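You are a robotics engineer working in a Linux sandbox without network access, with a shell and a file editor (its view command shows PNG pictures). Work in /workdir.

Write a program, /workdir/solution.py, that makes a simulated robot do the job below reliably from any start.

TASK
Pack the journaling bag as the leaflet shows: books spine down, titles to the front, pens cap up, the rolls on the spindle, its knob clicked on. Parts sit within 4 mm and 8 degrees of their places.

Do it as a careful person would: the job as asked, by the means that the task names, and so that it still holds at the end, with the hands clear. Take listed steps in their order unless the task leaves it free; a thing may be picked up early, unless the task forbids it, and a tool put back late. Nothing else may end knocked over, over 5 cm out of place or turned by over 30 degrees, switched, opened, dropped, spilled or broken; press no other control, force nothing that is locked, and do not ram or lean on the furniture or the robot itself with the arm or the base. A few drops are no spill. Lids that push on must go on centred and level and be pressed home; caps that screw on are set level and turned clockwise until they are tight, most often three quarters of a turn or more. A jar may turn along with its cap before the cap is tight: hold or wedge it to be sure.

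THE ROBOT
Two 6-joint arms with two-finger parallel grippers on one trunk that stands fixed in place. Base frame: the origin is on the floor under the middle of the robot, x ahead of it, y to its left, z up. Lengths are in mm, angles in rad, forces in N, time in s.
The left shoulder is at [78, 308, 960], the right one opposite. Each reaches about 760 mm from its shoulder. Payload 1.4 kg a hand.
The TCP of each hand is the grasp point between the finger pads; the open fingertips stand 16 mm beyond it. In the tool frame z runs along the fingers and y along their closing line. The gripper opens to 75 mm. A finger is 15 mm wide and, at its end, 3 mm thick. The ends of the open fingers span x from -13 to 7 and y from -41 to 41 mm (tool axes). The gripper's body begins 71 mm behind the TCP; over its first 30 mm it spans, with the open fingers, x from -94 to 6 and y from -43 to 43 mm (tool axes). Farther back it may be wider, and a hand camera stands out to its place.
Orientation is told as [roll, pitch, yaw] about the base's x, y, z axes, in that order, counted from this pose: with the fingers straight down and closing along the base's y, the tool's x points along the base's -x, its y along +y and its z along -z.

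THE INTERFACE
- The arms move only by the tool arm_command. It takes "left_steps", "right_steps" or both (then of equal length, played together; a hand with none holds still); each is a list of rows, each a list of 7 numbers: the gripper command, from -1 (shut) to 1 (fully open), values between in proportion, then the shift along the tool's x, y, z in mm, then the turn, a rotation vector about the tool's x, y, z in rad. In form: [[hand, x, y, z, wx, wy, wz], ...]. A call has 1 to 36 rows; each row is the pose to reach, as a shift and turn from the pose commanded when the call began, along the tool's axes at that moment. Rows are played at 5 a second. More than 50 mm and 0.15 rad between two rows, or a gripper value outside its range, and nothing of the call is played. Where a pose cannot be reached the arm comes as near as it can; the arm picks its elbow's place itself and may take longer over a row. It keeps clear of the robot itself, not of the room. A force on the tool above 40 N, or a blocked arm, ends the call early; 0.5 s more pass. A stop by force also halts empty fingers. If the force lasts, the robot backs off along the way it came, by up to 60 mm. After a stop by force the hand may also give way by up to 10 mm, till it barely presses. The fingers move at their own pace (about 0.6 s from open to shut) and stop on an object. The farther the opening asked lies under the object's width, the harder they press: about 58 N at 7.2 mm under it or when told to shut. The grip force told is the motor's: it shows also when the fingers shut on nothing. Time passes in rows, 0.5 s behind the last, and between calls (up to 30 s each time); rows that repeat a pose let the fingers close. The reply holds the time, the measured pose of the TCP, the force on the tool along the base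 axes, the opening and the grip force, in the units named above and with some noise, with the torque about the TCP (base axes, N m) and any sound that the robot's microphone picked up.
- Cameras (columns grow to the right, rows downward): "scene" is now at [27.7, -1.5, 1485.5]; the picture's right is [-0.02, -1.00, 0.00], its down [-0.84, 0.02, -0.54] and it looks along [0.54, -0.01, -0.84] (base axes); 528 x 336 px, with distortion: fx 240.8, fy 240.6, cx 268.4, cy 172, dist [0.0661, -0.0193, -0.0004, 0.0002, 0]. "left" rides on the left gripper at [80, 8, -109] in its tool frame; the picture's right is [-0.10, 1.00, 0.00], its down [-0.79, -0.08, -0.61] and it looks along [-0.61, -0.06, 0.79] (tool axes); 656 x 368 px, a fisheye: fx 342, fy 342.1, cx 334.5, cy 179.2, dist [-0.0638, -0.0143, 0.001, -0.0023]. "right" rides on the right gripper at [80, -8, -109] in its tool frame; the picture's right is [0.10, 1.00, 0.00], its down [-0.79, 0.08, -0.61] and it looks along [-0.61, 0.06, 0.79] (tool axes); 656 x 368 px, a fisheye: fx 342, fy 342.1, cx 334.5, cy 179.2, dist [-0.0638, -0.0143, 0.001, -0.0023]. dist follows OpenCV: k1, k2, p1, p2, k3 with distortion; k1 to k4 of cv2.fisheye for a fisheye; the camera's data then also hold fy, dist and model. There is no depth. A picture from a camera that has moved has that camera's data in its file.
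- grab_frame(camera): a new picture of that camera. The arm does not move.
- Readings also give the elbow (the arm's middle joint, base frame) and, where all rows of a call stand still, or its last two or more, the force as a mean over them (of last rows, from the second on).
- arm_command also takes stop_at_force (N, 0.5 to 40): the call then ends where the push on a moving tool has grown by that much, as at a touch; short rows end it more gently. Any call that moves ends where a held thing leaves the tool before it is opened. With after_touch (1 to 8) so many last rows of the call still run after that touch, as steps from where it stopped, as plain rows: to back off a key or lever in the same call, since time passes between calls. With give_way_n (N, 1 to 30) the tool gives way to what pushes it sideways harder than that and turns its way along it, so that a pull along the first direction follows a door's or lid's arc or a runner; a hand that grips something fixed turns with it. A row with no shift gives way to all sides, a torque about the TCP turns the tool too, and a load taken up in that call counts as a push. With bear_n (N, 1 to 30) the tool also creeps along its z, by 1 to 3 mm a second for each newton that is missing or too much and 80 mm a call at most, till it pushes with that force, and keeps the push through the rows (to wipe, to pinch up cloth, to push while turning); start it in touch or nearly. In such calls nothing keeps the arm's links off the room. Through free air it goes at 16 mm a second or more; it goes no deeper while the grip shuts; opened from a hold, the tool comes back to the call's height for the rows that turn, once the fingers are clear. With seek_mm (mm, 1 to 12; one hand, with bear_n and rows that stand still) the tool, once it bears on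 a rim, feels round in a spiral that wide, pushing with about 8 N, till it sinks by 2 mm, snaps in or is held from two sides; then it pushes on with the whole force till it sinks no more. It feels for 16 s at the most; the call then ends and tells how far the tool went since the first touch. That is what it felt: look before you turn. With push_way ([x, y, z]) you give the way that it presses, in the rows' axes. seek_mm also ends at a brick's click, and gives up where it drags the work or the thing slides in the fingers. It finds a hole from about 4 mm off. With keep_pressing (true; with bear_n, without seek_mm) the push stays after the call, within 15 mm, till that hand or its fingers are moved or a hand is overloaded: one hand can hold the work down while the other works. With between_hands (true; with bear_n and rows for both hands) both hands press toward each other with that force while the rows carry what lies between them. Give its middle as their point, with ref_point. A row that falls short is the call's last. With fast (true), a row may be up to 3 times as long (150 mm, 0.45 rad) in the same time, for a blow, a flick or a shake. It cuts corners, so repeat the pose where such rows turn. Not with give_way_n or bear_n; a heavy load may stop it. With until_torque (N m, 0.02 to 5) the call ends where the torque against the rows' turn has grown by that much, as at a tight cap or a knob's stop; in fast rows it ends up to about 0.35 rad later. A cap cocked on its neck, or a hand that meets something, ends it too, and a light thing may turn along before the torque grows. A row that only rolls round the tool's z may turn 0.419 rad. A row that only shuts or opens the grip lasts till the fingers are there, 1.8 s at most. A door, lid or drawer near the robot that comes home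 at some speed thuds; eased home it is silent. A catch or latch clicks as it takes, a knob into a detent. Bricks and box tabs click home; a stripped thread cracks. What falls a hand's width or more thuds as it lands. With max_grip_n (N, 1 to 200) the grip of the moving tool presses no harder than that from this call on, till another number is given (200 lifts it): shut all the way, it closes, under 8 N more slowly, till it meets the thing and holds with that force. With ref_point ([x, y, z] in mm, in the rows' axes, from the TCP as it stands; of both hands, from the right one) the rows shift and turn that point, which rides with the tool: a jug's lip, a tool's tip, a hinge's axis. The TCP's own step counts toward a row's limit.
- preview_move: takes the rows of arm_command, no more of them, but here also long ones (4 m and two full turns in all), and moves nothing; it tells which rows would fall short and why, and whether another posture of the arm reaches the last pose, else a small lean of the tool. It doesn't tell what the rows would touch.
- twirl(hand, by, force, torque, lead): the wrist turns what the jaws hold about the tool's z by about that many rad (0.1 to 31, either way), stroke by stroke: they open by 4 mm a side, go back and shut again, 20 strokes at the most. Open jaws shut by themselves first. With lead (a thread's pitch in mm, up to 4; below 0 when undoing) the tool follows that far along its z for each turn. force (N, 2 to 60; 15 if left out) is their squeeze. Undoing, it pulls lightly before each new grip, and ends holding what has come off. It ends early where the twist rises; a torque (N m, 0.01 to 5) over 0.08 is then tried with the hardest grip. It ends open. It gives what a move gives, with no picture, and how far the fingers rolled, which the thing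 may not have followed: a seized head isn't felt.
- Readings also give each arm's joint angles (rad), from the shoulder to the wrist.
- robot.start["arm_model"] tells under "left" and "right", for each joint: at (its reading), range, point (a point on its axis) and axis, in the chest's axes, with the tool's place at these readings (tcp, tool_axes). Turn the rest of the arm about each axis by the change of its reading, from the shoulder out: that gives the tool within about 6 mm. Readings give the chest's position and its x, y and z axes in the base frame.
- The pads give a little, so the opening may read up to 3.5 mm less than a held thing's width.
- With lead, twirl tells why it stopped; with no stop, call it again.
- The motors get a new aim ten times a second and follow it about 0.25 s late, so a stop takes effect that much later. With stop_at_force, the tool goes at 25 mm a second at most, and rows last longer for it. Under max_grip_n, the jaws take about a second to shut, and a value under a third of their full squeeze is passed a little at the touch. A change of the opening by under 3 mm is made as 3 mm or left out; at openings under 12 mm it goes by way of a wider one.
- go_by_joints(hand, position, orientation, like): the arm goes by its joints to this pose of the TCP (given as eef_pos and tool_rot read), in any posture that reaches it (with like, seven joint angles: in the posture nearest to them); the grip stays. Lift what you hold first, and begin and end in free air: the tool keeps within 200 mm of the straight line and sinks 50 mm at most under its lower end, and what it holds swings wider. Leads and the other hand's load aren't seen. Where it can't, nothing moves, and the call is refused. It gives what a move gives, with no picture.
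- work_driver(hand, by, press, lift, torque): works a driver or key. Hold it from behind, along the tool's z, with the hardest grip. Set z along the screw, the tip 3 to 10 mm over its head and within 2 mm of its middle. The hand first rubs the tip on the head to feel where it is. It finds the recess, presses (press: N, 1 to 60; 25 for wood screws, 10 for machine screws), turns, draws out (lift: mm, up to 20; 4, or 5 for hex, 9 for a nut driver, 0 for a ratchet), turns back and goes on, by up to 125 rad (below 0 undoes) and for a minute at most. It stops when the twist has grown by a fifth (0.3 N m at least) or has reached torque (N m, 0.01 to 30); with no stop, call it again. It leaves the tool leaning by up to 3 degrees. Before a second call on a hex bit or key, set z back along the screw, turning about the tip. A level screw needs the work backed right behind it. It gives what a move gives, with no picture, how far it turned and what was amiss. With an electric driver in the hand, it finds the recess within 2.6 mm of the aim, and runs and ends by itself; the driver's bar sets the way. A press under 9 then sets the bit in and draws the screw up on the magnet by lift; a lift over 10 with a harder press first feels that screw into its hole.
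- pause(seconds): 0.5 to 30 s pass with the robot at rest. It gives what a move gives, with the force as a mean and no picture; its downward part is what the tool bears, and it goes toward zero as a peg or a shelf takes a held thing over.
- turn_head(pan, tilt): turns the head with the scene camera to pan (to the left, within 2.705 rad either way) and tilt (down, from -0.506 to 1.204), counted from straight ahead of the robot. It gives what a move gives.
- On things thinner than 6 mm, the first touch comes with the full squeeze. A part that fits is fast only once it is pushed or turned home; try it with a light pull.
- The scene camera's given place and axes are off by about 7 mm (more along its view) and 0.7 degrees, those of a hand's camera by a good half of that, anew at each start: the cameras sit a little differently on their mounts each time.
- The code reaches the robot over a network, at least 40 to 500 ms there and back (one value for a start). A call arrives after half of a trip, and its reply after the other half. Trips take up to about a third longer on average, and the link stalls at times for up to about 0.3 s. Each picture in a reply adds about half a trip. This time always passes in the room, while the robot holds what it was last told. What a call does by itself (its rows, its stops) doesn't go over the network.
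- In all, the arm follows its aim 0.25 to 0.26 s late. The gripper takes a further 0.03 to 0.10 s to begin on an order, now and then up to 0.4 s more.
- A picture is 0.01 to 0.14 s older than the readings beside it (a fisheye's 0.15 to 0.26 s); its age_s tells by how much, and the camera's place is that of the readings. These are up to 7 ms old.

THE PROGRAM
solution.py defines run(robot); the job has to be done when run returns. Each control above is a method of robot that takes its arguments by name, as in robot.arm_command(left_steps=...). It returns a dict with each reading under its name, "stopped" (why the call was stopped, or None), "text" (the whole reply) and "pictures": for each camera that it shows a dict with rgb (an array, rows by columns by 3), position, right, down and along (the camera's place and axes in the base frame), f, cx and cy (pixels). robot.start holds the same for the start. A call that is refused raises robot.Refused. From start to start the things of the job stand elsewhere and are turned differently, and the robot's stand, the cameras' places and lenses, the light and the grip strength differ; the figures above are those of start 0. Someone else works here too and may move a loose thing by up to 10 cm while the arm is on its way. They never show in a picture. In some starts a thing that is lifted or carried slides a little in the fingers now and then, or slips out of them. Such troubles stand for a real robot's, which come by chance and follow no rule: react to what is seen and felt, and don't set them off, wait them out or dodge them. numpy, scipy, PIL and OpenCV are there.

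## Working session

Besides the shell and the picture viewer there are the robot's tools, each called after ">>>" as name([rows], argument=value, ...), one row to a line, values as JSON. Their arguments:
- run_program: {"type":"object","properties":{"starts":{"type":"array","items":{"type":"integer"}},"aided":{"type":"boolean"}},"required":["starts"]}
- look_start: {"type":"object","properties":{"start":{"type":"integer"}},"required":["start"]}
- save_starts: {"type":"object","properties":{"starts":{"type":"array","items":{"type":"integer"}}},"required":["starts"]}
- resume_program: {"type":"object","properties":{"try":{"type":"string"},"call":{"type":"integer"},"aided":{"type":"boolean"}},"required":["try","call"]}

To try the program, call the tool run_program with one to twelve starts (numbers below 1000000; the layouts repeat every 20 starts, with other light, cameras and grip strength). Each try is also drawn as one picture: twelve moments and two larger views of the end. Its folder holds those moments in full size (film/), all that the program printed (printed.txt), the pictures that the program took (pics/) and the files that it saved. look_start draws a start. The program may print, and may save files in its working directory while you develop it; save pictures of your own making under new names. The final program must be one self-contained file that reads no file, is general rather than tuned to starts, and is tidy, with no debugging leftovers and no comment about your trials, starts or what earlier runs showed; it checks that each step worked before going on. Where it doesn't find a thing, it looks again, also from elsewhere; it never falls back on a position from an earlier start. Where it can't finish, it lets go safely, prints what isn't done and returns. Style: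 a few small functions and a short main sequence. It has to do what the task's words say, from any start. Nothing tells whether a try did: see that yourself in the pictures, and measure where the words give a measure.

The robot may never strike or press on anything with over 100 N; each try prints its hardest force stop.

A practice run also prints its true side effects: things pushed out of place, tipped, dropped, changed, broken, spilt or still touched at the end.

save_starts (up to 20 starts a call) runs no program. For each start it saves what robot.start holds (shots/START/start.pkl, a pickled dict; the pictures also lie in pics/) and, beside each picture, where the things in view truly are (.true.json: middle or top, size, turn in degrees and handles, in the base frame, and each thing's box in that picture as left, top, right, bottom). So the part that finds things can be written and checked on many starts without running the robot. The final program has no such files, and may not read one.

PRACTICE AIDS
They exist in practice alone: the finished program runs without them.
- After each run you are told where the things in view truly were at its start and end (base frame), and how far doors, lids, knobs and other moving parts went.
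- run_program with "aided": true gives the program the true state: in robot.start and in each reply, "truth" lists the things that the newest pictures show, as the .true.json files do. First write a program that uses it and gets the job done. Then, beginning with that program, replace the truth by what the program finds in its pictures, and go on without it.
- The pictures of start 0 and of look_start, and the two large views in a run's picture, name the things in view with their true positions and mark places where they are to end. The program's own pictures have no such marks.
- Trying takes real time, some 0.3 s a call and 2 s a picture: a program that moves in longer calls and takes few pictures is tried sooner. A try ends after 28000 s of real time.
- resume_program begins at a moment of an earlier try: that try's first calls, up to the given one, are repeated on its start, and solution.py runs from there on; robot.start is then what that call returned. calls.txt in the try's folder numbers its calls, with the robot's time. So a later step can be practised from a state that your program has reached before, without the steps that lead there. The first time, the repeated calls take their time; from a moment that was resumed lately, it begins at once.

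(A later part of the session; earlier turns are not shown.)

```bash
cd /workdir; cat src/p4_belief.py src/p5_vision.py
```

```text
# ---------------------------------------------------------------- what is known, and how well

def sigmas(along, up, tip, turn):
    """Standard deviations of a pose: sideways, upward, tipping and turning."""
    return np.array([along, along, up, tip, tip, turn], float)


def covariance(spread):
    """A spread is a row of standard deviations, or a matrix whose columns are such steps."""
    root = np.diag(spread) if np.ndim(spread) == 1 else spread
    return root @ root.T


class Belief:
    """A Kalman filter over the errors of all nodes: arms, cameras and things."""

    def __init__(self):
        self.cov, self.nodes = np.zeros((0, 0)), []

    def enrol(self, node, spread):
        count = len(self.cov)
        self.cov = np.pad(self.cov, (0, len(spread)))
        self.nodes.append(node)
        slots = np.arange(count, count + len(spread))
        self.fade(slots, spread)
        return slots

    def fade(self, slots, spread, keep=0.0):
        """Keep only a share of what is known of some numbers."""
        self.cov[slots] *= keep
        self.cov[:, slots] *= keep
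        self.loosen(slots, np.sqrt(1 - keep ** 2) * np.asarray(spread))

    def loosen(self, slots, spread):
        self.cov[np.ix_(slots, slots)] += covariance(spread)

    def spread_of(self, slope):
        return slope @ self.cov @ slope.T

    def fuse(self, slope, info, pull, final=True):
        """Take in a measurement of `slope @ errors`, given as information matrix and vector.
        One that isn't final only moves the estimates."""
        link = self.cov @ slope.T
        gain = link @ inverse(np.eye(len(info)) + info @ slope @ link)
        if final:
            self.cov -= gain @ info @ link.T
            self.cov = (self.cov + self.cov.T) / 2
        for node in self.nodes:
            node.absorb(gain[node.slots] @ pull)


class Node:
    """A frame with an uncertain pose on its carrier, or in the room where it has none."""

    def __init__(self, belief, local, spread, carrier=None):
        self.belief, self.local, self.carrier = belief, local, carrier
        self.slots = belief.enrol(self, spread)

    @property
    def pose(self):
        return self.local if self.carrier is None else self.carrier.pose @ self.local

    def slope(self):
        """How the pose, in its own axes, depends on the belief's errors."""
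        slope = np.zeros((6, len(self.belief.cov)))
        slope[:, self.slots] = np.eye(6)
        return slope if self.carrier is None else slope + adjoint(inverse(self.local)) @ self.carrier.slope()

    def slope_from(self, other):
        return self.slope() - adjoint(inverse(self.pose) @ other.pose) @ other.slope()

    def absorb(self, step):
        self.local = self.local @ pose_of(step)

    def put(self, local, spread, carrier=None):
        self.local, self.carrier = local, carrier
        self.belief.fade(self.slots, spread)

    def loosen(self, spread):
        self.belief.loosen(self.slots, spread)


class Thing(Node):
    """A node with a shape; its origin lies at its foot, with x along its length and y to its back."""

    def __init__(self, belief, name, shape):
        super().__init__(belief, np.eye(4), np.zeros(6))
        self.name, self.shape, self.found, self.ever_found = name, shape, False, False
        self.rest = None        # its carrier and its pose there when it was picked up

    def put(self, local, spread, carrier=None):
        super().put(local, spread, carrier)
        self.found = self.ever_found = True


class ArmModel:
    """Where a tool truly is for its joint readings. The unknowns are joint offsets, the base's
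    place, sag under gravity, play in the first joint and a small rest that changes along the way."""
    WANDER = np.array([0.5, 0.5, 0.5, 0.003, 0.003, 0.003])
    SPREAD = np.r_[[0.035] * 6, 4, 4, 4, 0.02, 0.02, 0.01, [0.015] * 4, 0.002, WANDER]

    def __init__(self, belief, side):
        self.belief, self.side = belief, side
        self.errors = np.zeros(len(self.SPREAD))
        self.errors[16] = -0.0027
        self.slots = belief.enrol(self, self.SPREAD)
        self.joints, self.swing, self.pose = None, 0.0, None

    def true_pose(self, joints, errors=None):
        errors = self.errors if errors is None else errors
        shoulder, elbow, wrist, tool = link_frames(self.side, joints)
        hand = apply(tool, [(-44, 0, -100)])[..., 0, :]
        outward = spin(2, self.side * joints[..., 0])[..., :3, :2]
        out = [np.einsum('...i,...ij->...j', p - arm_base(self.side)[:3, 3], outward)
               for p in (elbow[..., :3, 3], wrist[..., :3, 3], hand)]
        levers = np.stack([out[0][..., 0] + out[2][..., 0], out[2][..., 0] - out[0][..., 0],
                           out[2][..., 0] - out[1][..., 0], out[2][..., 1]], -1) / (700, 400, 200, 200)
        bent = joints + errors[..., :6]
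        bent[..., 1:5] += levers * errors[..., 12:16]
        bent[..., 0] += self.swing * errors[..., 16]
        base = arm_base(self.side)
        return base @ pose_of(errors[..., 6:12]) @ inverse(base) @ forward(self.side, bent) @ pose_of(errors[..., 17:])

    def joints_for(self, pose):
        """The joint readings at which the tool truly has this pose."""
        aim = pose
        for _ in range(4):
            joints = backward(self.side, aim)
            aim = forward(self.side, joints) @ inverse(self.true_pose(joints)) @ pose
        return backward(self.side, aim)

    def read(self, reading):
        joints = backward(self.side, reading)
        if self.joints is not None:
            way = np.linalg.norm(step_of(inverse(forward(self.side, self.joints)) @ reading) * (1, 1, 1, 200, 200, 200))
            keep = np.exp(-max(way - 0.3, 0) / 150)
            self.errors[17:] *= keep
            self.belief.fade(self.slots[17:], self.WANDER, keep)
            self.swing = np.clip(self.swing + (joints[0] - self.joints[0]) / 0.0027, -1, 1)
        self.joints, self.pose = joints, self.true_pose(joints)

    def slope(self):
        nudges = np.diag(self.SPREAD * 1e-3)
        slope = np.zeros((6, len(self.belief.cov)))
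        slope[:, self.slots] = step_of(inverse(self.pose) @ self.true_pose(self.joints, self.errors + nudges)).T / nudges.diagonal()
        return slope

    def absorb(self, step):
        self.errors += step
        self.pose = self.true_pose(self.joints)


# ---------------------------------------------------------------- fitting outlines to pictures

TONE_AXES = np.array([[0.3, 1.8, 0.9], [0.5, -1.8, 0.9], [0.2, 0.0, -1.8]], np.float32)
MODEL_ERROR = np.diag(np.square([0.12, 0.12, 0.25, 0.002, 0.002, 0.001]))
RANDOM = np.random.default_rng(0)


def tone(rgb):
    """Brightness and two colour differences; their contrasts don't depend on exposure or colour cast."""
    return np.log(np.asarray(rgb, np.float32) + 12) @ TONE_AXES


def grid(*ticks):
    return np.stack(np.meshgrid(*ticks), -1).reshape(-1, len(ticks))


def lookup(image, pixels, method=cv2.INTER_LINEAR):
    pixels = pixels.astype(np.float32)
    rows = pixels.reshape(-1, pixels.shape[-2], 2)
    values = [cv2.remap(image, rows[i:i + 30000], None, method, borderMode=cv2.BORDER_REPLICATE)
              for i in range(0, len(rows), 30000)]
    return np.concatenate(values).reshape(pixels.shape[:-1] + image.shape[2:])


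def given_pose(picture):
    pose = shift(*picture['position'])
    pose[:3, :3] = Rotation.from_matrix(np.c_[picture['right'], picture['down'], picture['along']]).as_matrix()
    return pose


@functools.lru_cache(maxsize=5)
def layers_of(view):
    """A view's colours and tones with the grain smoothed out, and its tones smoothed more."""
    rgb = cv2.GaussianBlur(np.asarray(view.picture['rgb'], np.float32), (0, 0), 0.6)
    return rgb, tone(rgb), cv2.GaussianBlur(tone(view.picture['rgb']), (0, 0), 1.1)


class View:
    """A picture with the pose it was taken from, and the shapes and poses of the hands in it."""
    COARSE = np.array([164, 92])        # the size of its depth map

    def __init__(self, picture, pose, hands):
        self.picture, self.pose, self.hands = picture, pose, hands
        self.lens, self.fisheye = np.array(picture['dist'], float), picture['model'] == 'fisheye'
        self.focal, self.middle = np.array([picture['f'], picture['fy']]), np.array([picture['cx'], picture['cy']])
        self.size, self.depths = np.array(picture['rgb'].shape[1::-1]), None
        self.shown, self.missed = [], []        # the things that it bears out, and those that it doesn't

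    def project(self, points):
        """The pixels of points given in the camera's axes."""
        across, k = np.linalg.norm(points[..., :2], axis=-1, keepdims=True) + 1e-9, self.lens
        angle = np.arctan2(across, points[..., 2:])
        if self.fisheye:
            radius = angle * np.polyval([k[3], k[2], k[1], k[0], 1], np.minimum(angle, 1.2) ** 2)
        else:
            radius = np.tan(np.minimum(angle, 1.2))
            radius = radius * np.polyval([k[4], k[1], k[0], 1], np.minimum(radius, 1.8) ** 2)
        return points[..., :2] / across * radius * self.focal + self.middle

    def rays(self, pixels):
        """The directions in the room that pixels look along."""
        angles = np.linspace(0, 1.05, 50)
        radii = (self.project(np.c_[np.sin(angles), 0 * angles, np.cos(angles)]) - self.middle)[:, 0] / self.focal[0]
        offsets = (pixels - self.middle) / self.focal
        angle = np.interp(np.linalg.norm(offsets, axis=1), radii, angles)[:, None]
        return np.c_[unit(offsets) * np.sin(angle), np.cos(angle)] @ self.pose[:3, :3].T

    def screen(self, scene):
        """Work out how far the view reaches at and round each pixel before a hand or a shape of the scene is in the way."""
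        pixels = (grid(*map(np.arange, self.COARSE)) + 0.5) * self.size / self.COARSE - 0.5
        depth, colour = cast(self.hands + scene, self.pose[:3, 3], self.rays(pixels))
        depth = np.where((colour == TABLE_COLOUR).all(1), FAR, depth) * self.shows(pixels, 2)
        self.depths = cv2.erode(depth.reshape(self.COARSE[::-1]).astype(np.float32), np.ones((3, 3)), borderValue=0)

    def depth_at(self, pixels):
        return lookup(self.depths, (pixels + 0.5) * np.float32(self.COARSE / self.size) - 0.5, cv2.INTER_NEAREST)

    def sharpness(self, points):
        """From 0 to 1: how well the view shows some points of the room."""
        points = apply(inverse(self.pose), points)
        distance, pixels = np.linalg.norm(points, axis=-1), self.project(points)
        return (self.depth_at(pixels) > distance - 10) * self.shows(pixels) * np.minimum(1, 330 / distance) ** 4

    def shows(self, pixels, border=3):
        inside = ((pixels > border) & (pixels < self.size - 1 - border)).all(-1)
        return inside & (np.linalg.norm((pixels - self.middle) / self.focal, axis=-1) < (0.93 if self.fisheye else 2))


def dot(a, b):
    return np.einsum('...i,...i', a, b)


def agreement(inner, outer, own, expected):
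    """From 0 to 1: how much the tones on both sides of an edge show the contrast expected there,
    or the thing's own tone against some other background, or at least some contrast."""
    seen, due = inner - outer, dot(expected, expected)
    power = dot(seen, seen)
    contrast = np.exp(-(power + due - 2 * dot(seen, expected)) / (0.15 + 0.9 * due))
    leeway = 1 / (np.float32([0.7, 0.1, 0.1]) + np.float32([0, 0.25, 0.25]) * dot(own[..., 1:], own[..., 1:])[..., None])
    colour = np.exp(-dot((inner - own) ** 2, leeway)) - np.exp(-dot((outer - own) ** 2, leeway))
    like = np.maximum(np.maximum(contrast, 0.8 * colour), 0.45 * power / (power + 0.05))
    return like * power / (power + 0.003 + 0.03 * np.minimum(due, 1))


class Outline:
    """The edges that a shape should show in a view, with the contrast expected across each."""

    def __init__(self, view, shape, pose, scene, most=500):
        self.view, self.seen_as = view, inverse(view.pose) @ pose
        eye = inverse(self.seen_as)[:3, 3]
        points, runs = np.swapaxes(shape.contours(eye), 0, 1)
        pixels = self.project(points)
        along = self.project(points + runs) - pixels
        length = np.linalg.norm(along, axis=1) * view.shows(pixels)
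        gap = max(2.5, length.sum() / most / 2)
        picked = np.diff(np.floor(np.cumsum(length) / gap), prepend=0) > 0
        points, runs, pixels, along = points[picked], runs[picked], pixels[picked], along[picked]
        normals = unit(along[:, ::-1] * (1, -1))
        aside = unit(np.cross(points - eye, runs))
        aside *= 1.5 / (((self.project(points + aside) - pixels) * normals).sum(1, keepdims=True) + 1e-9)
        sights = apply(pose, np.vstack([points, points + aside, points - aside])) - view.pose[:3, 3]
        depth, colour = cast([(shape, pose), *view.hands, *scene], view.pose[:3, 3], unit(sights))
        depth, tones = depth.reshape(3, -1), tone(colour).reshape(3, -1, 3)
        inward = np.where(depth[1] < depth[2], 1, -1).astype(np.float32)[:, None]
        own, expected = np.where(inward > 0, tones[1], tones[2]), (tones[1] - tones[2]) * inward
        distance, normals = np.linalg.norm(points - eye, axis=1), normals * inward
        strength = np.linalg.norm(expected, axis=1)
        kept = (depth[0] > distance - 1) & (depth.min(0) > distance - 40) & (strength > 0.08)
        self.points, self.pixels, self.normals, self.expected = points[kept], pixels[kept], normals[kept], expected[kept]
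        self.own, self.distance, self.weights = own[kept], distance[kept], np.tanh(strength[kept] / 0.4) * gap / 2.5
        self.length = self.weights.sum() * 2.5
        lens = np.stack([self.project(self.points + 0.1 * axis) - self.pixels for axis in np.eye(3)], -1) / 0.1
        self.slopes = np.concatenate([lens, -lens @ skew(self.points)], -1)     # pixels per step of the pose

    def project(self, points):
        return self.view.project(apply(self.seen_as, points))

    def moved(self, steps):
        return self.pixels.astype(np.float32) + np.tensordot(steps, self.slopes, (1, 2)).astype(np.float32)

    def rate(self, steps):
        """How well the picture bears out each edge after each of some steps of the pose."""
        pixels, aside = self.moved(steps), 1.7 * self.normals.astype(np.float32)
        _, _, soft = layers_of(self.view)
        return agreement(lookup(soft, pixels + aside), lookup(soft, pixels - aside), self.own, self.expected)

    def match(self, step, reach):
        """How far the picture's edges lie from the outline after a step, and how like it they are."""
        along = np.arange(-reach - 1.5, reach + 1.6, 0.5)
        strips = self.moved(step[None])[0, :, None] + self.normals[:, None] * along[:, None]
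        rgb, tones = [lookup(layer, strips) for layer in layers_of(self.view)[:2]]
        like = agreement(tones[:, 6:], tones[:, :-6], self.own[:, None], self.expected[:, None])
        rise = np.linalg.norm(rgb[:, 2:] - rgb[:, :-2], axis=-1)
        before, peak, after = rise[:, 1:-3], rise[:, 2:-2], rise[:, 3:-1]
        like = like * ((peak >= before) & (peak > after))
        best = np.arange(len(like)), (like * np.sqrt(peak) * np.exp(-(along[3:-3] / reach) ** 2)).argmax(1)
        fraction = (before - after)[best] / np.minimum((before + after - 2 * peak)[best], -1e-6)
        return along[3:-3][best[1]] + 0.25 * np.clip(fraction, -1, 1), like[best]


def align(view, shape, pose, spread, scene):
    """The step of the pose, within its covariance, after which the outline fits best."""
    values, vectors = np.linalg.eigh(spread)
    root, best = vectors * np.sqrt(np.maximum(values, 0)), np.zeros(6)
    for scale in (1.4, 0.5, 0.2, 0.08):
        outline = Outline(view, shape, pose @ pose_of(root @ best), scene, most=200)
        if len(outline.weights) < 8:
            break
        effect = np.einsum('nij,ni->nj', outline.slopes, outline.normals) @ root * scale
        pixels = np.linalg.svd(effect, compute_uv=False) / np.sqrt(len(effect))
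        if pixels[0] < 0.6:
            break
        tries = RANDOM.normal(size=(int(min(60 * np.prod(1 + pixels), 6000)), 6)) * scale
        tries[0] = 0
        fit = outline.rate(tries @ root.T) @ outline.weights / outline.weights.sum()
        best = best + tries[(fit - 0.003 * np.square(best + tries).sum(1)).argmax()]
    return root @ best


@dataclass
class Fit:
    """An outline's fit: the step to the pose seen, what the picture tells of that step, the share
    of the outline that was found, and the outline's length in pixels."""
    step: np.ndarray
    info: np.ndarray
    pull: np.ndarray
    quality: float
    length: float


def fit_outline(view, shape, pose, spread, scene):
    start = align(view, shape, pose, spread, scene)
    outline = Outline(view, shape, pose @ pose_of(start), scene)
    if len(outline.weights) < 8:
        return Fit(start, np.zeros((6, 6)), np.zeros(6), 0.0, 0.0)
    effect, step = np.einsum('nij,ni->nj', outline.slopes, outline.normals), np.zeros(6)
    for reach in (3.0, 2.0, 1.5, 1.5):
        offsets, like = outline.match(step, reach)
        offsets = offsets + effect @ step
        for _ in range(3):
            miss = offsets - effect @ step
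            weights = like / (1 + (miss / (0.3 * reach)) ** 2) / 0.6 ** 2
            info = effect.T * weights @ effect
            pull = effect.T * weights @ offsets + info @ start
            step = spread @ np.linalg.solve(np.eye(6) + info @ spread, pull) - start
    leeway = 0.8 + np.square(0.3 * view.focal[0] / outline.distance)
    quality = like * np.exp(-miss ** 2 / leeway) @ outline.weights / outline.weights.sum()
    damping = inverse(np.eye(6) + info @ MODEL_ERROR)
    return Fit(start + step, damping @ info, damping @ pull, quality, outline.length)


class Patch:
    """How a shape and the table round it should look in a view."""

    def __init__(self, view, shape, pose):
        self.view, eye = view, view.pose[:3, 3]
        corners = view.project(apply(inverse(view.pose) @ pose, hull(*[solid.corners for solid in shape.solids])))
        rim = cv2.convexHull(corners.astype(np.float32))
        border = 0.2 * np.sqrt(cv2.contourArea(rim)) + 1
        self.gap = border / 2.5
        pixels = grid(*[np.arange(low - border, high + border, self.gap) for low, high in zip(corners.min(0), corners.max(0))])
        rays = view.rays(pixels[[cv2.pointPolygonTest(rim, pixel, True) > -border for pixel in pixels.tolist()]])
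        self.distance, colour = cast([(shape, pose)], eye, rays)
        self.points, self.tones = apply(inverse(view.pose), eye + rays * self.distance[:, None]), tone(colour)

    def seek(self, reach, fineness):
        """The shift along the table, up to `reach` either way, after which the picture is most like
        the patch; that likeness, up to 1; and the share of the patch that is in sight."""
        view = self.view
        pixels = view.project(self.points)
        slopes = np.stack([view.project(self.points + way) - pixels for way in view.pose[:2, :3]])
        count = 2 * reach * np.linalg.norm(slopes[:, 0], axis=1).max() * fineness / self.gap
        shifts = grid(*[np.linspace(-reach, reach, int(count) + 2)] * 2)
        pixels = pixels.astype(np.float32) + np.tensordot(shifts.astype(np.float32), slopes.astype(np.float32), 1)
        weights = (view.depth_at(pixels) > self.distance - 10).astype(np.float32)
        seen, count = lookup(layers_of(view)[2], pixels) * weights[..., None], weights.sum(1) + 1e-3
        own, other = weights @ self.tones, seen.sum(1)
        shared = seen.reshape(len(seen), -1) @ self.tones.ravel() - dot(own, other) / count
        power = weights @ dot(self.tones, self.tones) + dot(seen, seen).sum(1) - (dot(own, own) + dot(other, other)) / count
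        like, share = 2 * shared / (power + 1e-3 * count + 1e-3), count / len(self.tones)
        best = (like * np.minimum(share, 0.8)).argmax()
        return shift(*shifts[best]), like[best], share[best]


def search(view, shape, region, stances, cell, within):
    """The best pose of a shape on the table for each of its stances and each cell of a region (x from, to,
    y from, to) that lies within some distance of the camera, as a list of score and pose."""
    found = []
    for middle in grid(*[np.arange(low + cell / 2, high + cell / 2, cell) for low, high in (region[:2], region[2:])]):
        sight = apply(inverse(view.pose), [(*middle, TABLE_Z)])
        distance = np.linalg.norm(sight)
        if distance < within and view.shows(view.project(sight), -0.3 * cell * view.focal[0] / distance)[0]:
            for pose in on_table(*middle, 0) @ stances:
                move, like, share = Patch(view, shape, pose).seek(cell / 2, 1)
                found.append((like * min(share, 0.8), move @ pose))
    return found


def best_views(views, shape, pose):
    """The views that show a shape at a pose best, with weights that add up to less than 1."""
    samples = apply(pose, shape.skin[::len(shape.skin) // 30 + 1])
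    weights = np.array([view.sharpness(samples).mean() for view in views])
    best = np.argsort(-weights)[:min(4, np.count_nonzero(weights))]
    return [(views[i], weights[i] / (weights[best].sum() + 0.1)) for i in best]


def appraise(views, shape, pose, scene):
    """From 0 to 1: how well some views bear out a shape near a pose on the table; and the pose seen."""
    total, poses = 0.0, [(0.0, pose)]
    for view, weight in best_views(views, shape, pose):
        seen = Patch(view, shape, pose).seek(10, 2)[0] @ pose
        upright = adjoint(inverse(seen) @ shift(*seen[:3, 3])) * sigmas(2, 1, 0.005, 0.25)
        fit = fit_outline(view, shape, seen, covariance(upright), scene)
        seen = seen @ pose_of(fit.step)
        score = (2 * fit.quality + Patch(view, shape, seen).seek(1, 2)[1]) / 3
        total += weight * score
        poses.append((weight * score ** 3, seen))
    return total, max(poses, key=lambda entry: entry[0])[1]


def retrace(views, shape, pose, scene):
    """From 0 to 1: how well the edges in some views, be they ever so faint, run along a shape's outline near a pose."""
    total, steps = 0.0, np.pad(grid(*[np.arange(-10.0, 11)] * 2), ((0, 0), (0, 4)))
    for view, weight in best_views(views, shape, pose):
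        outline = Outline(view, shape, pose, scene, most=100)
        if len(outline.weights) >= 8:
            down, across = np.gradient(cv2.GaussianBlur(layers_of(view)[1][..., 0], (0, 0), 0.4))
            ways = cv2.GaussianBlur(np.dstack([across ** 2 - down ** 2, 2 * across * down, across ** 2 + down ** 2]), (0, 0), 0.8)
            ways, (x, y) = lookup(ways, outline.moved(steps)), outline.normals.T
            total += weight * (dot(ways[..., :2], np.c_[x * x - y * y, 2 * x * y]) / (ways[..., 2] + 0.012 ** 2)).mean(1).max()
    return total
```

```bash
cd /workdir; cat src/p6_arms.py src/p7_paths.py
```

```text
# ---------------------------------------------------------------- driving an arm

JOINT_RANGE = np.array([[-2.5, -1.45, 0.45, -1.41, 0.1, -1.98], [2.9, 2.0, 2.9, 1.41, 3.04, 1.98]])
FRICTION = np.array([4, 15, 9, 7, 6, 6]) / 1000     # how far each joint trails its command
SAG = np.array([10, 20, 15, 30, 30, 15]) / 1000      # the most that it hangs back beyond that
WIDE_OPEN = 75.0
PAD = 8.0           # the middle of the finger pads lies this far beyond the TCP


class Mishap(Exception):
    """A step did not go as it should; `thing` is the one whose place is in doubt since."""

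    def __init__(self, message, thing=None):
        super().__init__(message)
        self.thing = thing


def way_along(poses):
    """The way gone along a row of poses; a turn counts as at the end of a long lever."""
    steps = step_of(inverse(poses[:-1]) @ poses[1:])
    return np.r_[0, np.cumsum(np.maximum(np.linalg.norm(steps[:, :3], axis=1), 330 * np.linalg.norm(steps[:, 3:], axis=1)))]


class Arm(ArmModel):
    """An arm with its gripper and camera. The joint angles last commanded, `aim`, lead those
    that are meant by the `trail` of friction and by the `sag` that is left."""

    def __init__(self, robot, belief, name):
        super().__init__(belief, 1 if name == 'right' else -1)
        self.robot, self.name, self.parked = robot, name, False
        self.held, self.gripped, self.snapped = None, 0.0, False
        self.note(robot.start)
        self.mount = inverse(forward(self.side, self.joints)) @ given_pose(robot.start['pictures'][name])
        self.camera = Node(belief, self.mount, [2, 2, 4, 0.005, 0.005, 0.005], self)
        self.asked = WIDE_OPEN
        self.relax()
        robot.go_by_joints(hand=name, position=robot.start[name + '_eef_pos'], orientation=robot.start[name + '_tool_rot'],
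                           like=robot.start[name + '_joint angles'])       # makes the command known

    @property
    def shape(self):
        return gripper_shape(self.side, round(self.opening, 1))

    @property
    def meant(self):
        return self.aim - self.trail - self.sag

    @property
    def range(self):
        """The joints' range as they read it; the wrist's stop lies where it truly is."""
        return JOINT_RANGE - np.eye(6)[3] * max(self.errors[3], -0.04)

    @property
    def has_dropped(self):
        return self.held is not None and (self.opening < 0.6 * self.gripped or 'left the tool' in (self.reply['stopped'] or ''))

    def leeway(self, joints):
        return np.minimum(joints - self.range[0], self.range[1] - joints).min(-1)

    def relax(self):
        self.aim, self.trail, self.sag = self.joints, np.zeros(6), np.zeros(6)

    def unload(self):
        self.held, self.trail, self.sag = None, self.aim - self.joints, np.zeros(6)

    def note(self, reply):
        reading = shift(*reply[self.name + '_eef_pos'])
        reading[:3, :3] = Rotation.from_euler('xyz', reply[self.name + '_tool_rot']).as_matrix()
        self.read(reading @ DOWN)
        self.reply, self.opening = reply, reply[self.name + '_gripper_width']
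        self.force = np.array(reply[self.name + '_force'])
        self.snapped |= any(sound in str(reply.get('heard')) for sound in ('snap', 'click'))

    def play(self, path, **options):
        """Command joint angles row by row. Tells whether all were played."""
        for rows in np.array_split(path, (len(path) + 35) // 36):
            steps = step_of(inverse(forward(self.side, self.aim)) @ forward(self.side, rows))
            steps = np.c_[np.full(len(rows), self.asked / WIDE_OPEN * 2 - 1), steps]
            self.note(self.robot.arm_command(**{self.name + '_steps': steps.tolist()}, **options))
            self.aim = rows[-1]
            if self.reply['stopped']:
                self.relax()
                return False
        return True

    def paced(self, path, pace):
        """Rows along a path of joint angles, `pace` apart, that start and end gently."""
        path = np.vstack([self.meant, path])
        way = way_along(forward(self.side, path)) + 1e-6 * np.arange(len(path))
        count = int(way[-1] / pace) + 3
        speed = np.minimum(np.minimum(np.arange(count), np.arange(count)[::-1]) + 1, 3)
        return np.stack([np.interp(np.cumsum(speed) / speed.sum() * way[-1], way, joint) for joint in path.T], 1)

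    def follow(self, path, pace=32.0, touching=False):
        """Go along a path of joint angles, with each joint led by as much as it trails. Unless the
        tool is to touch something, it has to get there, and what it falls short by is learnt."""
        rows, leads = self.paced(np.clip(path, *self.range), pace), []
        for move in np.diff(np.vstack([self.meant, rows]), axis=0):
            self.trail = np.clip(self.trail + 3 * move, -FRICTION, FRICTION)
            leads.append(self.trail + self.sag)
        rows = rows + leads
        played = self.play(np.vstack([rows, rows[-1]]))
        if self.has_dropped:
            raise Mishap(f'the {self.held.name} has slipped out')
        if not played:
            raise Mishap(f'the {self.name} arm was stopped')
        if not touching:
            if np.linalg.norm((forward(self.side, self.meant) - forward(self.side, self.joints))[:3, 3]) > (32 if self.held else 22):
                raise Mishap(f'the {self.name} arm is held up')
            lag = self.aim - self.joints
            self.trail = np.where(np.abs(self.trail) < FRICTION, np.clip(lag - self.sag, -FRICTION, FRICTION), self.trail)
            self.sag = np.clip(self.sag + 0.75 * (lag - self.trail - self.sag), -SAG, SAG)
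            self.trail = lag - self.sag

    def set_grip(self, opening, **options):
        self.asked = float(np.clip(opening, 0, WIDE_OPEN))
        self.play(np.tile(self.aim, (3, 1)), **options)

    def photo(self):
        picture = self.robot.grab_frame(camera=self.name)['pictures'][self.name]
        self.read(given_pose(picture) @ inverse(self.mount))
        return picture


# ---------------------------------------------------------------- keeping clear of things

MARGIN = 22.0       # the room kept round the hand on its way
LEANS = np.linspace(0, 1, 30) ** 2


@dataclass
class Block:
    """A box to keep clear of: its frame, its low and high corner, and the radius of its upright edges."""
    pose: np.ndarray
    low: tuple
    high: tuple
    rounding: float = 0.0

    def room(self, balls):
        middle, half = apply(self.pose, [np.add(self.low, self.high) / 2])[0], np.subtract(self.high, self.low) / 2
        extent = np.abs(self.pose[:3, :3]) @ half + 40
        near = np.flatnonzero(balls[:, 2] - balls[:, 3] < middle[2] + extent[2])
        for axis in (1, 0):
            near = near[np.abs(balls[near, axis] - middle[axis]) - balls[near, 3] < extent[axis]]
        x, y, z = (np.abs((balls[near, :3] - middle) @ self.pose[:3, :3]) - half + (self.rounding, self.rounding, 0)).T
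        return near, beyond(beyond(x, y) - self.rounding, z) - balls[near, 3]


TABLE = Block(np.eye(4), (160, -2000, 0), (2000, 2000, TABLE_Z))
TRUNK = [Block(np.eye(4), (-200, -450, 0), (160, 450, 870)), Block(np.eye(4), (-70, -50, 0), (30, 50, 1600), 50),
         *[Block(shift(60, y), (-55, -55, 0), (55, 55, 1000), 55) for y in (-300, 300)]]


def blocks_of(thing):
    """Blocks that hold a thing; the bag's are its deck, walls and spindle."""
    if thing.name == 'leaflet':
        return [Block(thing.pose @ pose, (0, 0, 0), size) for pose, size, _ in LEAFLET]
    bodies = thing.shape.solids[1:-1] if thing.name == 'bag' else [thing.shape]
    return [Block(thing.pose, body.low * (1, 1, 0), body.high, (body.high - body.low)[:2].min() / 2 * body.round) for body in bodies]


class Clutter:
    """Whatever else stands on the table: the space that no view has shown to be empty."""
    LOW, HIGH, CELL = np.array([240, -800, TABLE_Z + 10]), np.array([900, 800, TABLE_Z + 240]), 10
    TALLEST = 17        # in cells

    def __init__(self):
        self.points = np.stack(np.meshgrid(*map(np.arange, self.LOW, self.HIGH, [self.CELL] * 3), indexing='ij'), -1)
        self.seen, self.empty = np.zeros((2, *self.points.shape[:3]), np.int16)
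        self.vacant = np.zeros(self.points.shape[:2], bool)
        self.update([])

    def carve(self, view):
        """Count as empty what lies before a known thing or the bare table; clutter is paler or less red than that."""
        points = apply(inverse(view.pose), self.points.reshape(len(self.points), -1, 3))
        pixels, tones = view.project(points), layers_of(view)[2]
        depth = view.depth_at(pixels)
        seen = (depth + 15 > np.linalg.norm(points, axis=-1)) & view.shows(pixels)
        table = lookup(tones, pixels)[:, ::self.seen.shape[2]][(seen & (depth == FAR))[:, ::self.seen.shape[2]]]
        if len(table) < 300:
            return
        paler, redder, yellower = np.moveaxis(tones - np.median(table, 0), -1, 0)
        bare = cv2.erode(np.uint8((redder + yellower > -0.3 + 0.6 * np.maximum(paler - 0.3, 0)) & (redder < 0.7)), np.ones((5, 5)))
        self.seen += seen.reshape(self.seen.shape)
        self.empty += (seen & ((depth < FAR) | (lookup(bare, pixels) > 0))).reshape(self.seen.shape)

    def update(self, blocks):
        """Work out how far it is to the clutter from everywhere; the blocks of known things are no part of it."""
        ground = np.pad(self.points[:, :, :1], ((0, 0), (0, 0), (0, 0), (0, 1)))
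        self.vacant |= clearance(ground, blocks) < 22
        solid = (self.empty < 2) & (3 * self.empty <= self.seen)
        heights = np.cumprod(ndimage.uniform_filter(solid.astype(np.float32), 3) > 0.4, -1).sum(-1) * ~self.vacant
        heights = ndimage.grey_opening(ndimage.grey_closing(np.minimum(heights, self.TALLEST), 3), 3)
        free = np.arange(solid.shape[2]) >= heights[..., None]
        self.distances = ndimage.distance_transform_edt(free) * self.CELL - self.CELL / 2 if not free.all() else FAR * free

    def room(self, balls):
        inside = np.clip(balls[:, :3], self.LOW, self.HIGH)
        distance = ndimage.map_coordinates(self.distances, (inside - self.LOW).T / self.CELL, order=1, mode='nearest')
        return slice(None), distance + np.linalg.norm(balls[:, :3] - inside, axis=1) - balls[:, 3]


def clearance(balls, obstacles):
    """The least room between sets of balls (x, y, z, radius) and obstacles; more than 40 mm counts as 40."""
    flat = balls.reshape(-1, 4).astype(np.float32)
    room = np.full(len(flat), 40.0)
    for obstacle in obstacles:
        near, left = obstacle.room(flat)
        room[near] = np.minimum(room[near], left)
    return room.reshape(balls.shape[:-1]).min(-1, initial=40.0)


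def beyond(a, b):
    """The distance from a corner, given those from its two faces."""
    return np.hypot(np.maximum(a, 0), np.maximum(b, 0)) + np.minimum(np.maximum(a, b), 0)


@functools.cache
def hand_balls(side, opening):
    """Balls that fill the fingers, the palm, the wrist and the camera, in the tool's axes."""
    balls = []
    for z in (14.5, 10, 4, -2, -9, -17, -26, -37, -50):
        far, inner, outer = [np.interp(-z, [-cut[0] for cut in FINGER], [cut[k] for cut in FINGER]) for k in (1, 2, 3)]
        radius = (outer - inner) / 2
        balls += [(x, way * (opening / 2 + inner + radius), z, radius) for way in (-1, 1)
                  for x in np.linspace(far + radius, 6 - radius, int((6 - far) / (2 * radius + 3)) + 2)]
    balls += [(x, y, -83, 20) for x in (-76, -44, -12) for y in (-30, 0, 30)]
    balls += [(-44, 0, -125, 40), (-44, 0, -170, 45), (80, -8 * side, -115, 26), (40, 0, -130, 20)]
    return np.array(balls)


def carried(poses, balls):
    return np.concatenate([apply(poses, balls[:, :3]), np.broadcast_to(balls[:, 3:], poses.shape[:-2] + (len(balls), 1))], -1)


def arm_balls(arm, joints, opening, load=None):
    """Balls that fill the forearm, the hand and what it holds, for each set of joint angles."""
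    _, elbow, wrist, _ = link_frames(arm.side, joints)
    hand = hand_balls(arm.side, round(opening))
    if load is not None:
        skin = load.shape.skin[::len(load.shape.skin) // 150 + 1]
        hand = np.vstack([hand, np.c_[apply(load.local, skin), np.zeros(len(skin))]])
    return np.concatenate([carried(arm.true_pose(joints), hand), carried(wrist, np.array([(0, 0, 0, 50), (0, 0, -50, 50)])),
                           carried(elbow, np.array([(x, 0, 60, 50) for x in (120, 180)]))], -2)


def reach_for(arm, poses, pivot, leans):
    """Joint angles for tool poses, and how far each had to lean. Where the reach runs out, the tool
    leans outward about a pivot that rides with it, by the first of the leans that will do."""
    pivots = np.einsum('...ij,...j', poses[..., :3, :3], pivot) + poses[..., :3, 3]
    outward = shift(*pivots.T) @ spin(2, np.arctan2(*(pivots - arm_base(arm.side)[:3, 3]).T[1::-1]))
    joints, leant = np.full((len(poses), 6), 9.0), np.zeros(len(poses))
    for lean in leans:
        short = np.flatnonzero(arm.leeway(joints) < 0)
        if len(short):
            tried = arm.joints_for(outward[short] @ spin(1, -lean) @ inverse(outward[short]) @ poses[short])
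            better = arm.leeway(tried) > arm.leeway(joints[short]) - 1e-9
            joints[short[better]], leant[short[better]] = tried[better], lean
    return joints, leant


def column(arm, pose, heights):
    """Joint angles for the tool at some heights above a pose; it leans about the foot of what it holds."""
    pivot = (0, 0, PAD) if arm.held is None else arm.held.local[:3, 3]
    joints, _ = reach_for(arm, shift(z=np.array(heights, float)) @ pose, pivot, LEANS)
    return np.clip(joints, *arm.range)


def route(arm, goal, obstacles):
    """A path of joint angles up as far as needed, across, and down toward a tool pose for as long
    as there is room all round."""
    heights = np.arange(0, 300, 10.0)
    ends = [column(arm, pose, heights) for pose in (arm.true_pose(arm.meant), goal)]
    rooms = [clearance(arm_balls(arm, end, arm.asked, arm.held), obstacles) for end in ends]
    free = [np.flatnonzero(room >= min(MARGIN, room.max())) for room in rooms]
    best = -np.inf, None
    for up, down in sorted(itertools.product(*[np.r_[levels[::3], levels[-1]] for levels in free]), key=sum):
        across = np.linspace(ends[0][up], ends[1][down], int(np.abs(ends[0][up] - ends[1][down]).max() / 0.04) + 2)
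        room = clearance(arm_balls(arm, across, arm.asked, arm.held), obstacles).min()
        if room > best[0]:
            best = room, np.vstack([ends[0][:up], across, ends[1][free[1][0]:down][::-1]])
        if room >= MARGIN:
            break
    return best[1]


def vantage(arm, target, close, obstacles, used=()):
    """A tool pose whose camera sees a target clear of the fingers, from above or, for a close
    look, at a slant; if possible from elsewhere than in the views used."""
    distance, best_slant = (230, 0.5) if close else (320, 0.0)
    slant, way, roll, stretch = grid(np.radians([0, 12, 24, 36, 48, 60]), np.radians(np.arange(0, 360, 30)),
                                     np.radians(np.arange(0, 360, 24)), [1, 1.2, 1.45]).T
    sights = shift(*target) @ spin(2, way) @ spin(1, slant) @ spin(2, roll) @ DOWN @ shift(z=-distance * stretch)
    poses = sights @ spin(1, 0.3) @ shift(*-arm.mount[:3, 3])
    joints = arm.joints_for(poses)
    able = np.flatnonzero(arm.leeway(joints) > 0.03)
    if not len(able):
        return None
    eyes, joints = sights[able, :3, 3], joints[able]
    lines = np.pad(np.linspace(target, eyes, 30, axis=1)[:, 3:], ((0, 0), (0, 0), (0, 1)))
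    costs = 4 * (1 - np.cos(slant[able] - best_slant)) + 0.1 * joints[:, 5] ** 2 + 3 * (stretch[able] - 1)
    costs += np.maximum(MARGIN + 5 - clearance(arm_balls(arm, joints, WIDE_OPEN), obstacles), 0)
    costs += 2.5 * (clearance(lines, obstacles[2:]) < 3) + RANDOM.uniform(0, 0.3, len(costs))
    for view in used:
        costs += 2 * np.exp(-np.square(eyes - view.pose[:3, 3]).sum(1) / 110 ** 2)
    return poses[able[costs.argmin()]] if costs.min() < 12 else None


# ---------------------------------------------------------------- choosing how to hold a part

@dataclass
class Grips:
    """Ways to hold a part: the tool's poses in the part's axes, the widths gripped, and how awkward each is."""
    poses: np.ndarray
    widths: np.ndarray
    costs: np.ndarray


@functools.cache
def grips_for(shape):
    poses, widths, costs = [], [], []
    height, skin = shape.high[2], shape.skin[::len(shape.skin) // 600 + 1]
    depths = [depth for depth in (9, 14, 22, 35, 50) if depth < height - 25] or [4]
    for turn, depth in itertools.product(spin(2, np.arange(1 if shape.round else 4) * np.pi / 2), depths):
        length, width, _ = np.ptp(apply(inverse(turn), shape.edges[shape.edges[:, 0, 2] > height - depth - 9, 0]), axis=0)
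        for aside, tilt in itertools.product(np.unique(np.linspace(-1, 1, 5) * (length > 60) * (length / 2 - 14)),
                                             np.radians(np.arange(-90, 91, 7.5)) if width < 45 else ()):
            pose = turn @ shift(aside, 0, height - depth) @ spin(1, tilt) @ DOWN @ shift(z=-PAD)
            x, _, z = apply(inverse(pose), skin).T
            if ((z < -55) & (x > -102) & (x < 14)).any() or (np.hypot(x - 80, z + 115) < 34).any():
                continue
            foot = apply(inverse(pose), [(0, 0, 0)])[0]
            unseen = length < 60 and (80 - foot[0]) / (109 + foot[2]) < 0.17
            poses.append(pose), widths.append(width)
            costs.append(1.5 * tilt ** 2 + (aside / 55) ** 2 + 0.4 * (depth < 14) + (height - depth) / 100 + 1.5 * unseen + 0.5 * (width > 1.2 * length))
    return Grips(np.array(poses), np.array(widths), np.array(costs))


def rate_holds(arm, grips, poses, obstacles, depth, slack, gaps=None):
    """For each grip: what it costs to hold a part at the best of some poses, `depth` down in a hole,
    with the fingers `slack` wider; that pose; and the gap by which the hand has to stay above it.
    With gaps the part is set down, without it is picked up."""
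    table, clutter, *others = obstacles
    tools = (poses[None] @ grips.poses[:, None]).reshape(-1, 4, 4)
    feet, widths = np.repeat(inverse(grips.poses)[:, :3, 3], len(poses), 0), np.repeat(grips.widths.round(), len(poses))
    leans = np.array([0, 0.025, 0.05, 0.075]) * (3 if gaps is None and depth == 0 else 1)
    pivots, gaps = (np.array([0, 0, PAD]), [0]) if gaps is None else (feet, gaps)
    above, _ = reach_for(arm, shift(z=depth + 10.0) @ tools, feet, [0, leans[-1] + 0.04])
    costs = np.full((len(tools), len(gaps)), np.inf)
    for k, gap in enumerate(gaps):
        joints, lean = reach_for(arm, shift(z=gap) @ tools, pivots, leans)
        for width in np.unique(widths):
            able = (arm.leeway(joints) >= 0) & (arm.leeway(above) >= 0) & (widths == width)
            if able.any():
                balls = arm_balls(arm, joints[able], width + slack)
                room = np.where(clearance(balls, [table]) > 0, clearance(balls, others), -1)
                costs[able, k] = (np.exp((4 - room) / 3) + 30 * (room < 0) + gap / 12 + 2.5 * lean[able] / leans[-1]
                                  + np.exp(-arm.leeway(joints[able]) / 0.08)
                                  + np.minimum(np.exp((12 - clearance(balls, [clutter])) / 6), 15))
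    costs = costs.reshape(len(grips.poses), -1)
    return costs.min(1), poses[costs.argmin(1) // len(gaps)], np.array(gaps)[costs.argmin(1) % len(gaps)]
```

```bash
cd /workdir; cat src/p8_room.py
```

```text
# ---------------------------------------------------------------- finding and following the things

CARRIERS = ('bag', 'rack', 'block')
WORK_AREA = (180, 780, -650, 650)
SURE = 0.3          # an outline counts as found when this share of it shows
SURE_OF_BAG = 0.42


def leading(guesses, count, apart):
    """The best few of some scored poses, each some way apart from the better ones."""
    poses = []
    for _, pose in sorted(guesses, key=lambda guess: -guess[0]):
        if len(poses) < count and all(np.linalg.norm(pose[:2, 3] - other[:2, 3]) >= apart for other in poses):
            poses.append(pose)
    return poses


class Room:
    """The robot and what it knows of the things before it."""

    def __init__(self, robot):
        self.robot, self.belief, self.clutter = robot, Belief(), Clutter()
        self.arms = [Arm(robot, self.belief, name) for name in ('left', 'right')]
        self.head = Node(self.belief, np.eye(4), np.zeros(6))
        shapes = {'bag': bag_shape(), 'rack': rack_shape(), 'block': block_shape(), 'leaflet': leaflet_shape()} | part_shapes()
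        self.things = {name: Thing(self.belief, name, shape) for name, shape in shapes.items()}
        self.carriers = [self.things[name] for name in CARRIERS]
        for name, home in homes().items():
            self.stand(self.things[name], self.things[home.carrier], home.pose)

    def stand(self, part, carrier, local):
        """Take a part to stand on the table, or on the bottom of its hole, where it can lean but little."""
        if carrier is None:
            part.put(local, sigmas(4, 0.3, 0.002, 0 if part.shape.round else 0.08))
        else:
            tips = np.minimum(0.025, 0.3 / part.shape.high[1::-1])
            part.put(local, [0.7, 0.7, 0.3, *tips, 0 if part.shape.round else 0.01], carrier)

    def known(self, without=None):
        return [thing for thing in self.things.values() if thing is not without and thing.found
                and (thing.carrier not in self.carriers or thing.carrier.found)]

    def hands(self):
        return [(arm.shape, arm.pose) for arm in self.arms]

    def scene(self, without=None):
        return [(thing.shape, thing.pose) for thing in self.known(without)]

    def blocks(self, without=None):
        return [block for thing in self.known(without) if thing.carrier not in self.arms for block in blocks_of(thing)]

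    def obstacles(self, without=None):
        """All there is to keep clear of; a thing that is lost gets a wide berth."""
        known, berth = self.known(), (100, 100, 0)
        lost = [Block(thing.pose, thing.shape.low - berth, thing.shape.high + berth) for thing in self.things.values() if thing not in known]
        return [TABLE, self.clutter, *TRUNK, *self.blocks(without), *lost]

    # Moving about

    def go(self, arm, goal):
        """Bring a tool to a pose, or as near above it as there is room, with the other arm out of the way."""
        for other in self.arms:
            if other is not arm:
                self.park(other)
        arm.parked = False
        arm.follow(route(arm, goal, self.obstacles()))

    def park(self, arm):
        if not arm.parked:
            arm.follow(route(arm, shift(190, -510 * arm.side, 1050) @ spin(2, -arm.side) @ DOWN, self.obstacles()))
            arm.parked = True

    # Following what has been found

    def fit(self, view, camera, thing, extra=np.zeros(6)):
        view.pose, view.hands = camera.pose, self.hands()
        spread = self.belief.spread_of(thing.slope_from(camera)) + covariance(extra)
        return fit_outline(view, thing.shape, thing.pose, spread, self.scene(thing))

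    def doubt(self, thing):
        """How far a thing may have been nudged, or have slid in the fingers."""
        if thing.carrier in self.arms:
            return adjoint(inverse(thing.local)) * (3, 0.2, 6, 0.003, 0.1, 0.003)
        if thing.carrier is None:
            return sigmas(5, 0, 0, 0 if thing.shape.round else 10 / thing.shape.radius ** 1.1)
        return sigmas(1, 4, 0.03, 0)

    def track(self, view, camera, thing):
        """Bring a thing's pose up to date from a view, and note there whether it is shown or missed."""
        fit, held = self.fit(view, camera, thing), thing.carrier in self.arms
        sure = SURE_OF_BAG if thing.name == 'bag' else SURE
        if fit.length < 60:
            return
        if held or fit.quality < sure + 0.15:
            other = self.fit(view, camera, thing, self.doubt(thing))
            needed = max(sure + 0.05, (1.15 if held else 1.3) * fit.quality, fit.quality + 0.08)
            if other.quality > needed and other.length > 2 * thing.shape.radius + 60:
                thing.loosen(self.doubt(thing))
                fit = other
        if fit.quality > sure and np.abs(fit.step * (1, 1, 1, 100, 100, 100)).max() > 3:
            self.belief.fuse(thing.slope_from(camera), fit.info, fit.pull, final=False)
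            fit = self.fit(view, camera, thing)
        if fit.quality > sure:
            self.belief.fuse(thing.slope_from(camera), fit.info, fit.pull)
            view.shown.append(thing)
        elif fit.length > 3 * thing.shape.radius:
            view.missed.append(thing)

    def look(self, arm, *parts):
        """Take a picture with a hand's camera and follow in it the carriers, some parts and the loose things."""
        view = View(arm.photo(), arm.camera.pose, self.hands())
        known = self.known()
        for thing in dict.fromkeys([*self.carriers, *parts, *[thing for thing in known if thing.carrier is None]]):
            if thing in known:
                self.track(view, arm.camera, thing)
        return view

    def look_at(self, target, used=(), *parts, close=False):
        """Look at a point with the nearer of the hands that can, or with the empty one."""
        for arm in sorted(self.arms, key=lambda arm: np.linalg.norm(arm_base(arm.side)[:3, 3] - target) + 150 * arm.parked + 500 * bool(arm.held)):
            pose = vantage(arm, target, close, self.obstacles(), used)
            if pose is not None:
                self.go(arm, pose)
                return self.chart(self.look(arm, *parts))
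        raise Mishap('there is no way to look there')

    def chart(self, view):
        view.screen(self.scene())
        self.clutter.carve(view)
        self.clutter.update(self.blocks())
        return view

    # Finding things

    def find_large(self, things):
        """Find those of some large things that are missing, as the head sees them with what they hold."""
        for pan, tilt in ((0, 1.0), (0.3, 0.9), (-0.3, 0.9), (0, 1.15)):
            missing = [thing for thing in things if not thing.found]
            if not missing:
                return
            for arm in self.arms:
                self.park(arm)
            self.robot.turn_head(pan=pan, tilt=tilt)
            picture = self.robot.grab_frame(camera='scene')['pictures']['scene']
            self.head.put(given_pose(picture), [5, 5, 7, 0.01, 0.01, 0.01])
            view = View(picture, self.head.pose, self.hands())
            for thing in missing:
                self.find_with_load(view, thing)
            self.chart(view)

    def find_with_load(self, view, carrier):
        parts = [part for part in self.things.values() if part.found and part.carrier is carrier]
        shape = Shape(*carrier.shape.solids, *[solid.moved(part.local) for part in parts for solid in part.shape.solids])
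        view.screen(self.scene())
        guesses = search(view, shape, WORK_AREA, spin(2, np.radians(np.arange(0, 360, 12))), 220, FAR)
        spread = covariance(sigmas(12, 7, 0.012, 0.1))
        fit, pose = max([(fit_outline(view, shape, pose, spread, self.scene()), pose) for pose in leading(guesses, 12, 0)],
                        key=lambda entry: entry[0].quality)
        if fit.quality > SURE:
            pose = pose @ pose_of(fit.step)
            carrier.put(on_table(*pose[:2, 3], heading(pose)), sigmas(15, 0.3, 0.002, 0.05))
            self.track(view, self.head, carrier)

    def calibrate(self, arm):
        """Learn the errors of an arm and its camera from views of its fingers and of the carriers."""
        views = []
        for name in ('bag', 'bag', 'rack' if arm.side < 0 else 'block', 'bag'):
            pose = vantage(arm, self.things[name].pose[:3, 3] + (0, 0, 50), False, self.obstacles(), views)
            if pose is None:
                continue
            self.go(arm, pose)
            if not views:
                slope = -adjoint(arm.camera.local) @ arm.camera.slope_from(arm)
                fit = fit_outline(View(arm.photo(), arm.camera.pose, []), arm.shape, arm.pose, self.belief.spread_of(slope), [])
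                if fit.quality > SURE:
                    self.belief.fuse(slope, fit.info, fit.pull)
            views.append(self.chart(self.look(arm)))
        return views

    def sweep(self, spots, views, most):
        """Look over some spots of the table, each time where they have been seen least well. Adds to the views."""
        spots = spots[clearance(np.pad(spots, ((0, 0), (0, 1)))[:, None], self.blocks()) > 14]
        nearness = np.exp(-np.square(spots[:, None] - spots).sum(-1) / 70 ** 2)
        need = 1 - sum((view.sharpness(spots) for view in views), np.zeros(len(spots)))
        for _ in range(most if len(spots) else 0):
            urge = nearness @ np.maximum(need, 0) / nearness.sum(1).max()
            if urge.max() < 0.12:
                break
            views.append(self.look_at(spots[urge.argmax()], views[-3:]))
            need -= views[-1].sharpness(spots) + 0.5 * nearness[urge.argmax()]

    def surroundings(self, centres, reach):
        spots = grid(np.arange(*WORK_AREA[:2], 25.0), np.arange(*WORK_AREA[2:], 25.0), [TABLE_Z + 15])
        offsets = (spots[:, None, :2] - np.array(centres)[:, :2]) / reach
        return spots[(np.linalg.norm(offsets, axis=-1) < 1).any(1)]

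    def survey(self):
        """Find the carriers, get to know both arms, and find the parts that stand loose on the table."""
        self.find_large([self.things['leaflet'], *self.carriers])
        if not all(carrier.found for carrier in self.carriers):
            raise Mishap('the bag, the rack or the block is not to be seen')
        spots, views = self.surroundings([carrier.pose[:3, 3] for carrier in self.carriers], (190, 290)), []
        for arm in self.arms:
            own = self.calibrate(arm)[1:]
            self.sweep(spots[(spots[:, 1] - self.carriers[0].pose[1, 3]) * arm.side < 0], own, 7)
            views += own
        self.find_parts([self.things[name] for name in places() if name not in homes()], views)

    def judge(self, part, views, pose):
        """Appraise a part near a pose. The knob is as brown as the table, so the run of its edges counts as well."""
        if part.name != 'knob':
            return appraise(views, part.shape, pose, self.scene())
        score, pose = appraise(views, lit_knob_shape(), pose, self.scene())
        return (score + retrace(views, part.shape, pose, self.scene())) / 2, pose

    def find_parts(self, parts, views):
        """Find parts that stand on the table in some views; where these leave doubt, by a closer look."""
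        guesses = {part: [] for part in parts}
        for view, part in itertools.product(views, parts):
            stances = spin(2, np.arange(0, 2 * np.pi / places()[part.name].turns - 0.01, np.pi / 4))
            guesses[part] += search(view, lit_knob_shape() if part.name == 'knob' else part.shape, WORK_AREA, stances, 100, 520)
        for part in sorted(parts, key=lambda part: -part.shape.radius):
            free = [pose for pose in leading(guesses[part], 14, 20) if clearance(np.c_[apply(pose, [part.shape.centre]), 0], self.blocks()) > 2]
            ranked = sorted([self.judge(part, views, pose) for pose in free], key=lambda entry: -entry[0])
            for score, pose in ranked[:3]:
                closer = []
                while 0.24 < score < 0.45 and len(closer) < 2:
                    closer.append(self.look_at(apply(pose, [part.shape.centre])[0], closer, close=True))
                    seen, pose = self.judge(part, closer[-1:], pose)
                    score = (score + seen) / 2
                if score > 0.35:
                    self.stand(part, None, on_table(*pose[:2, 3], heading(pose)))
                    self.clutter.update(self.blocks())
                    break

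    def lose(self, thing):
        """Give up a thing's place; a part that has left the hand is first looked for where it stood."""
        if thing.carrier in self.arms:
            thing.carrier, thing.local = thing.rest
        thing.found = False

    def stands_at(self, part, carrier, local):
        """Tells whether a closer look shows a part at a place in a carrier, or on the table."""
        before, views = (part.carrier, part.local), []
        for _ in range(3):
            self.stand(part, carrier, local)
            views.append(self.look_at(apply(part.pose, [part.shape.centre * (1, 1, 1.6)])[0], views, part, close=True))
            if part in views[-1].shown and carrier not in views[-1].missed:
                return True
        (part.carrier, part.local), part.found = before, False
        if sum(carrier in view.missed for view in views) > sum(carrier in view.shown for view in views):
            raise Mishap(f'the {carrier.name} is not where it was', carrier)
        return False

    def find_again(self, part):
        """Find the carriers that are missing, and a part: first where it was last, then ever farther round."""
        missing = [carrier for carrier in self.carriers if not carrier.found]
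        self.find_large(missing)
        for carrier in missing:
            if not carrier.found or carrier not in self.look_at(carrier.pose[:3, 3] + (0, 0, 50)).shown:
                raise Mishap(f'the {carrier.name} is not to be seen', carrier)
        if part.found or part.ever_found and self.stands_at(part, part.carrier, part.local):
            return
        place = places()[part.name]
        for centres, reach, most in (([part.pose[:3, 3]], 130, 4), ([carrier.pose[:3, 3] for carrier in self.carriers], (230, 330), 16)):
            views = []
            self.sweep(self.surroundings(centres, reach), views, most)
            self.find_parts([part], views)
            if part.found or part.rest and self.stands_at(part, self.things[place.carrier], place.pose):
                return
        raise Mishap(f'the {part.name} is not to be seen')
```

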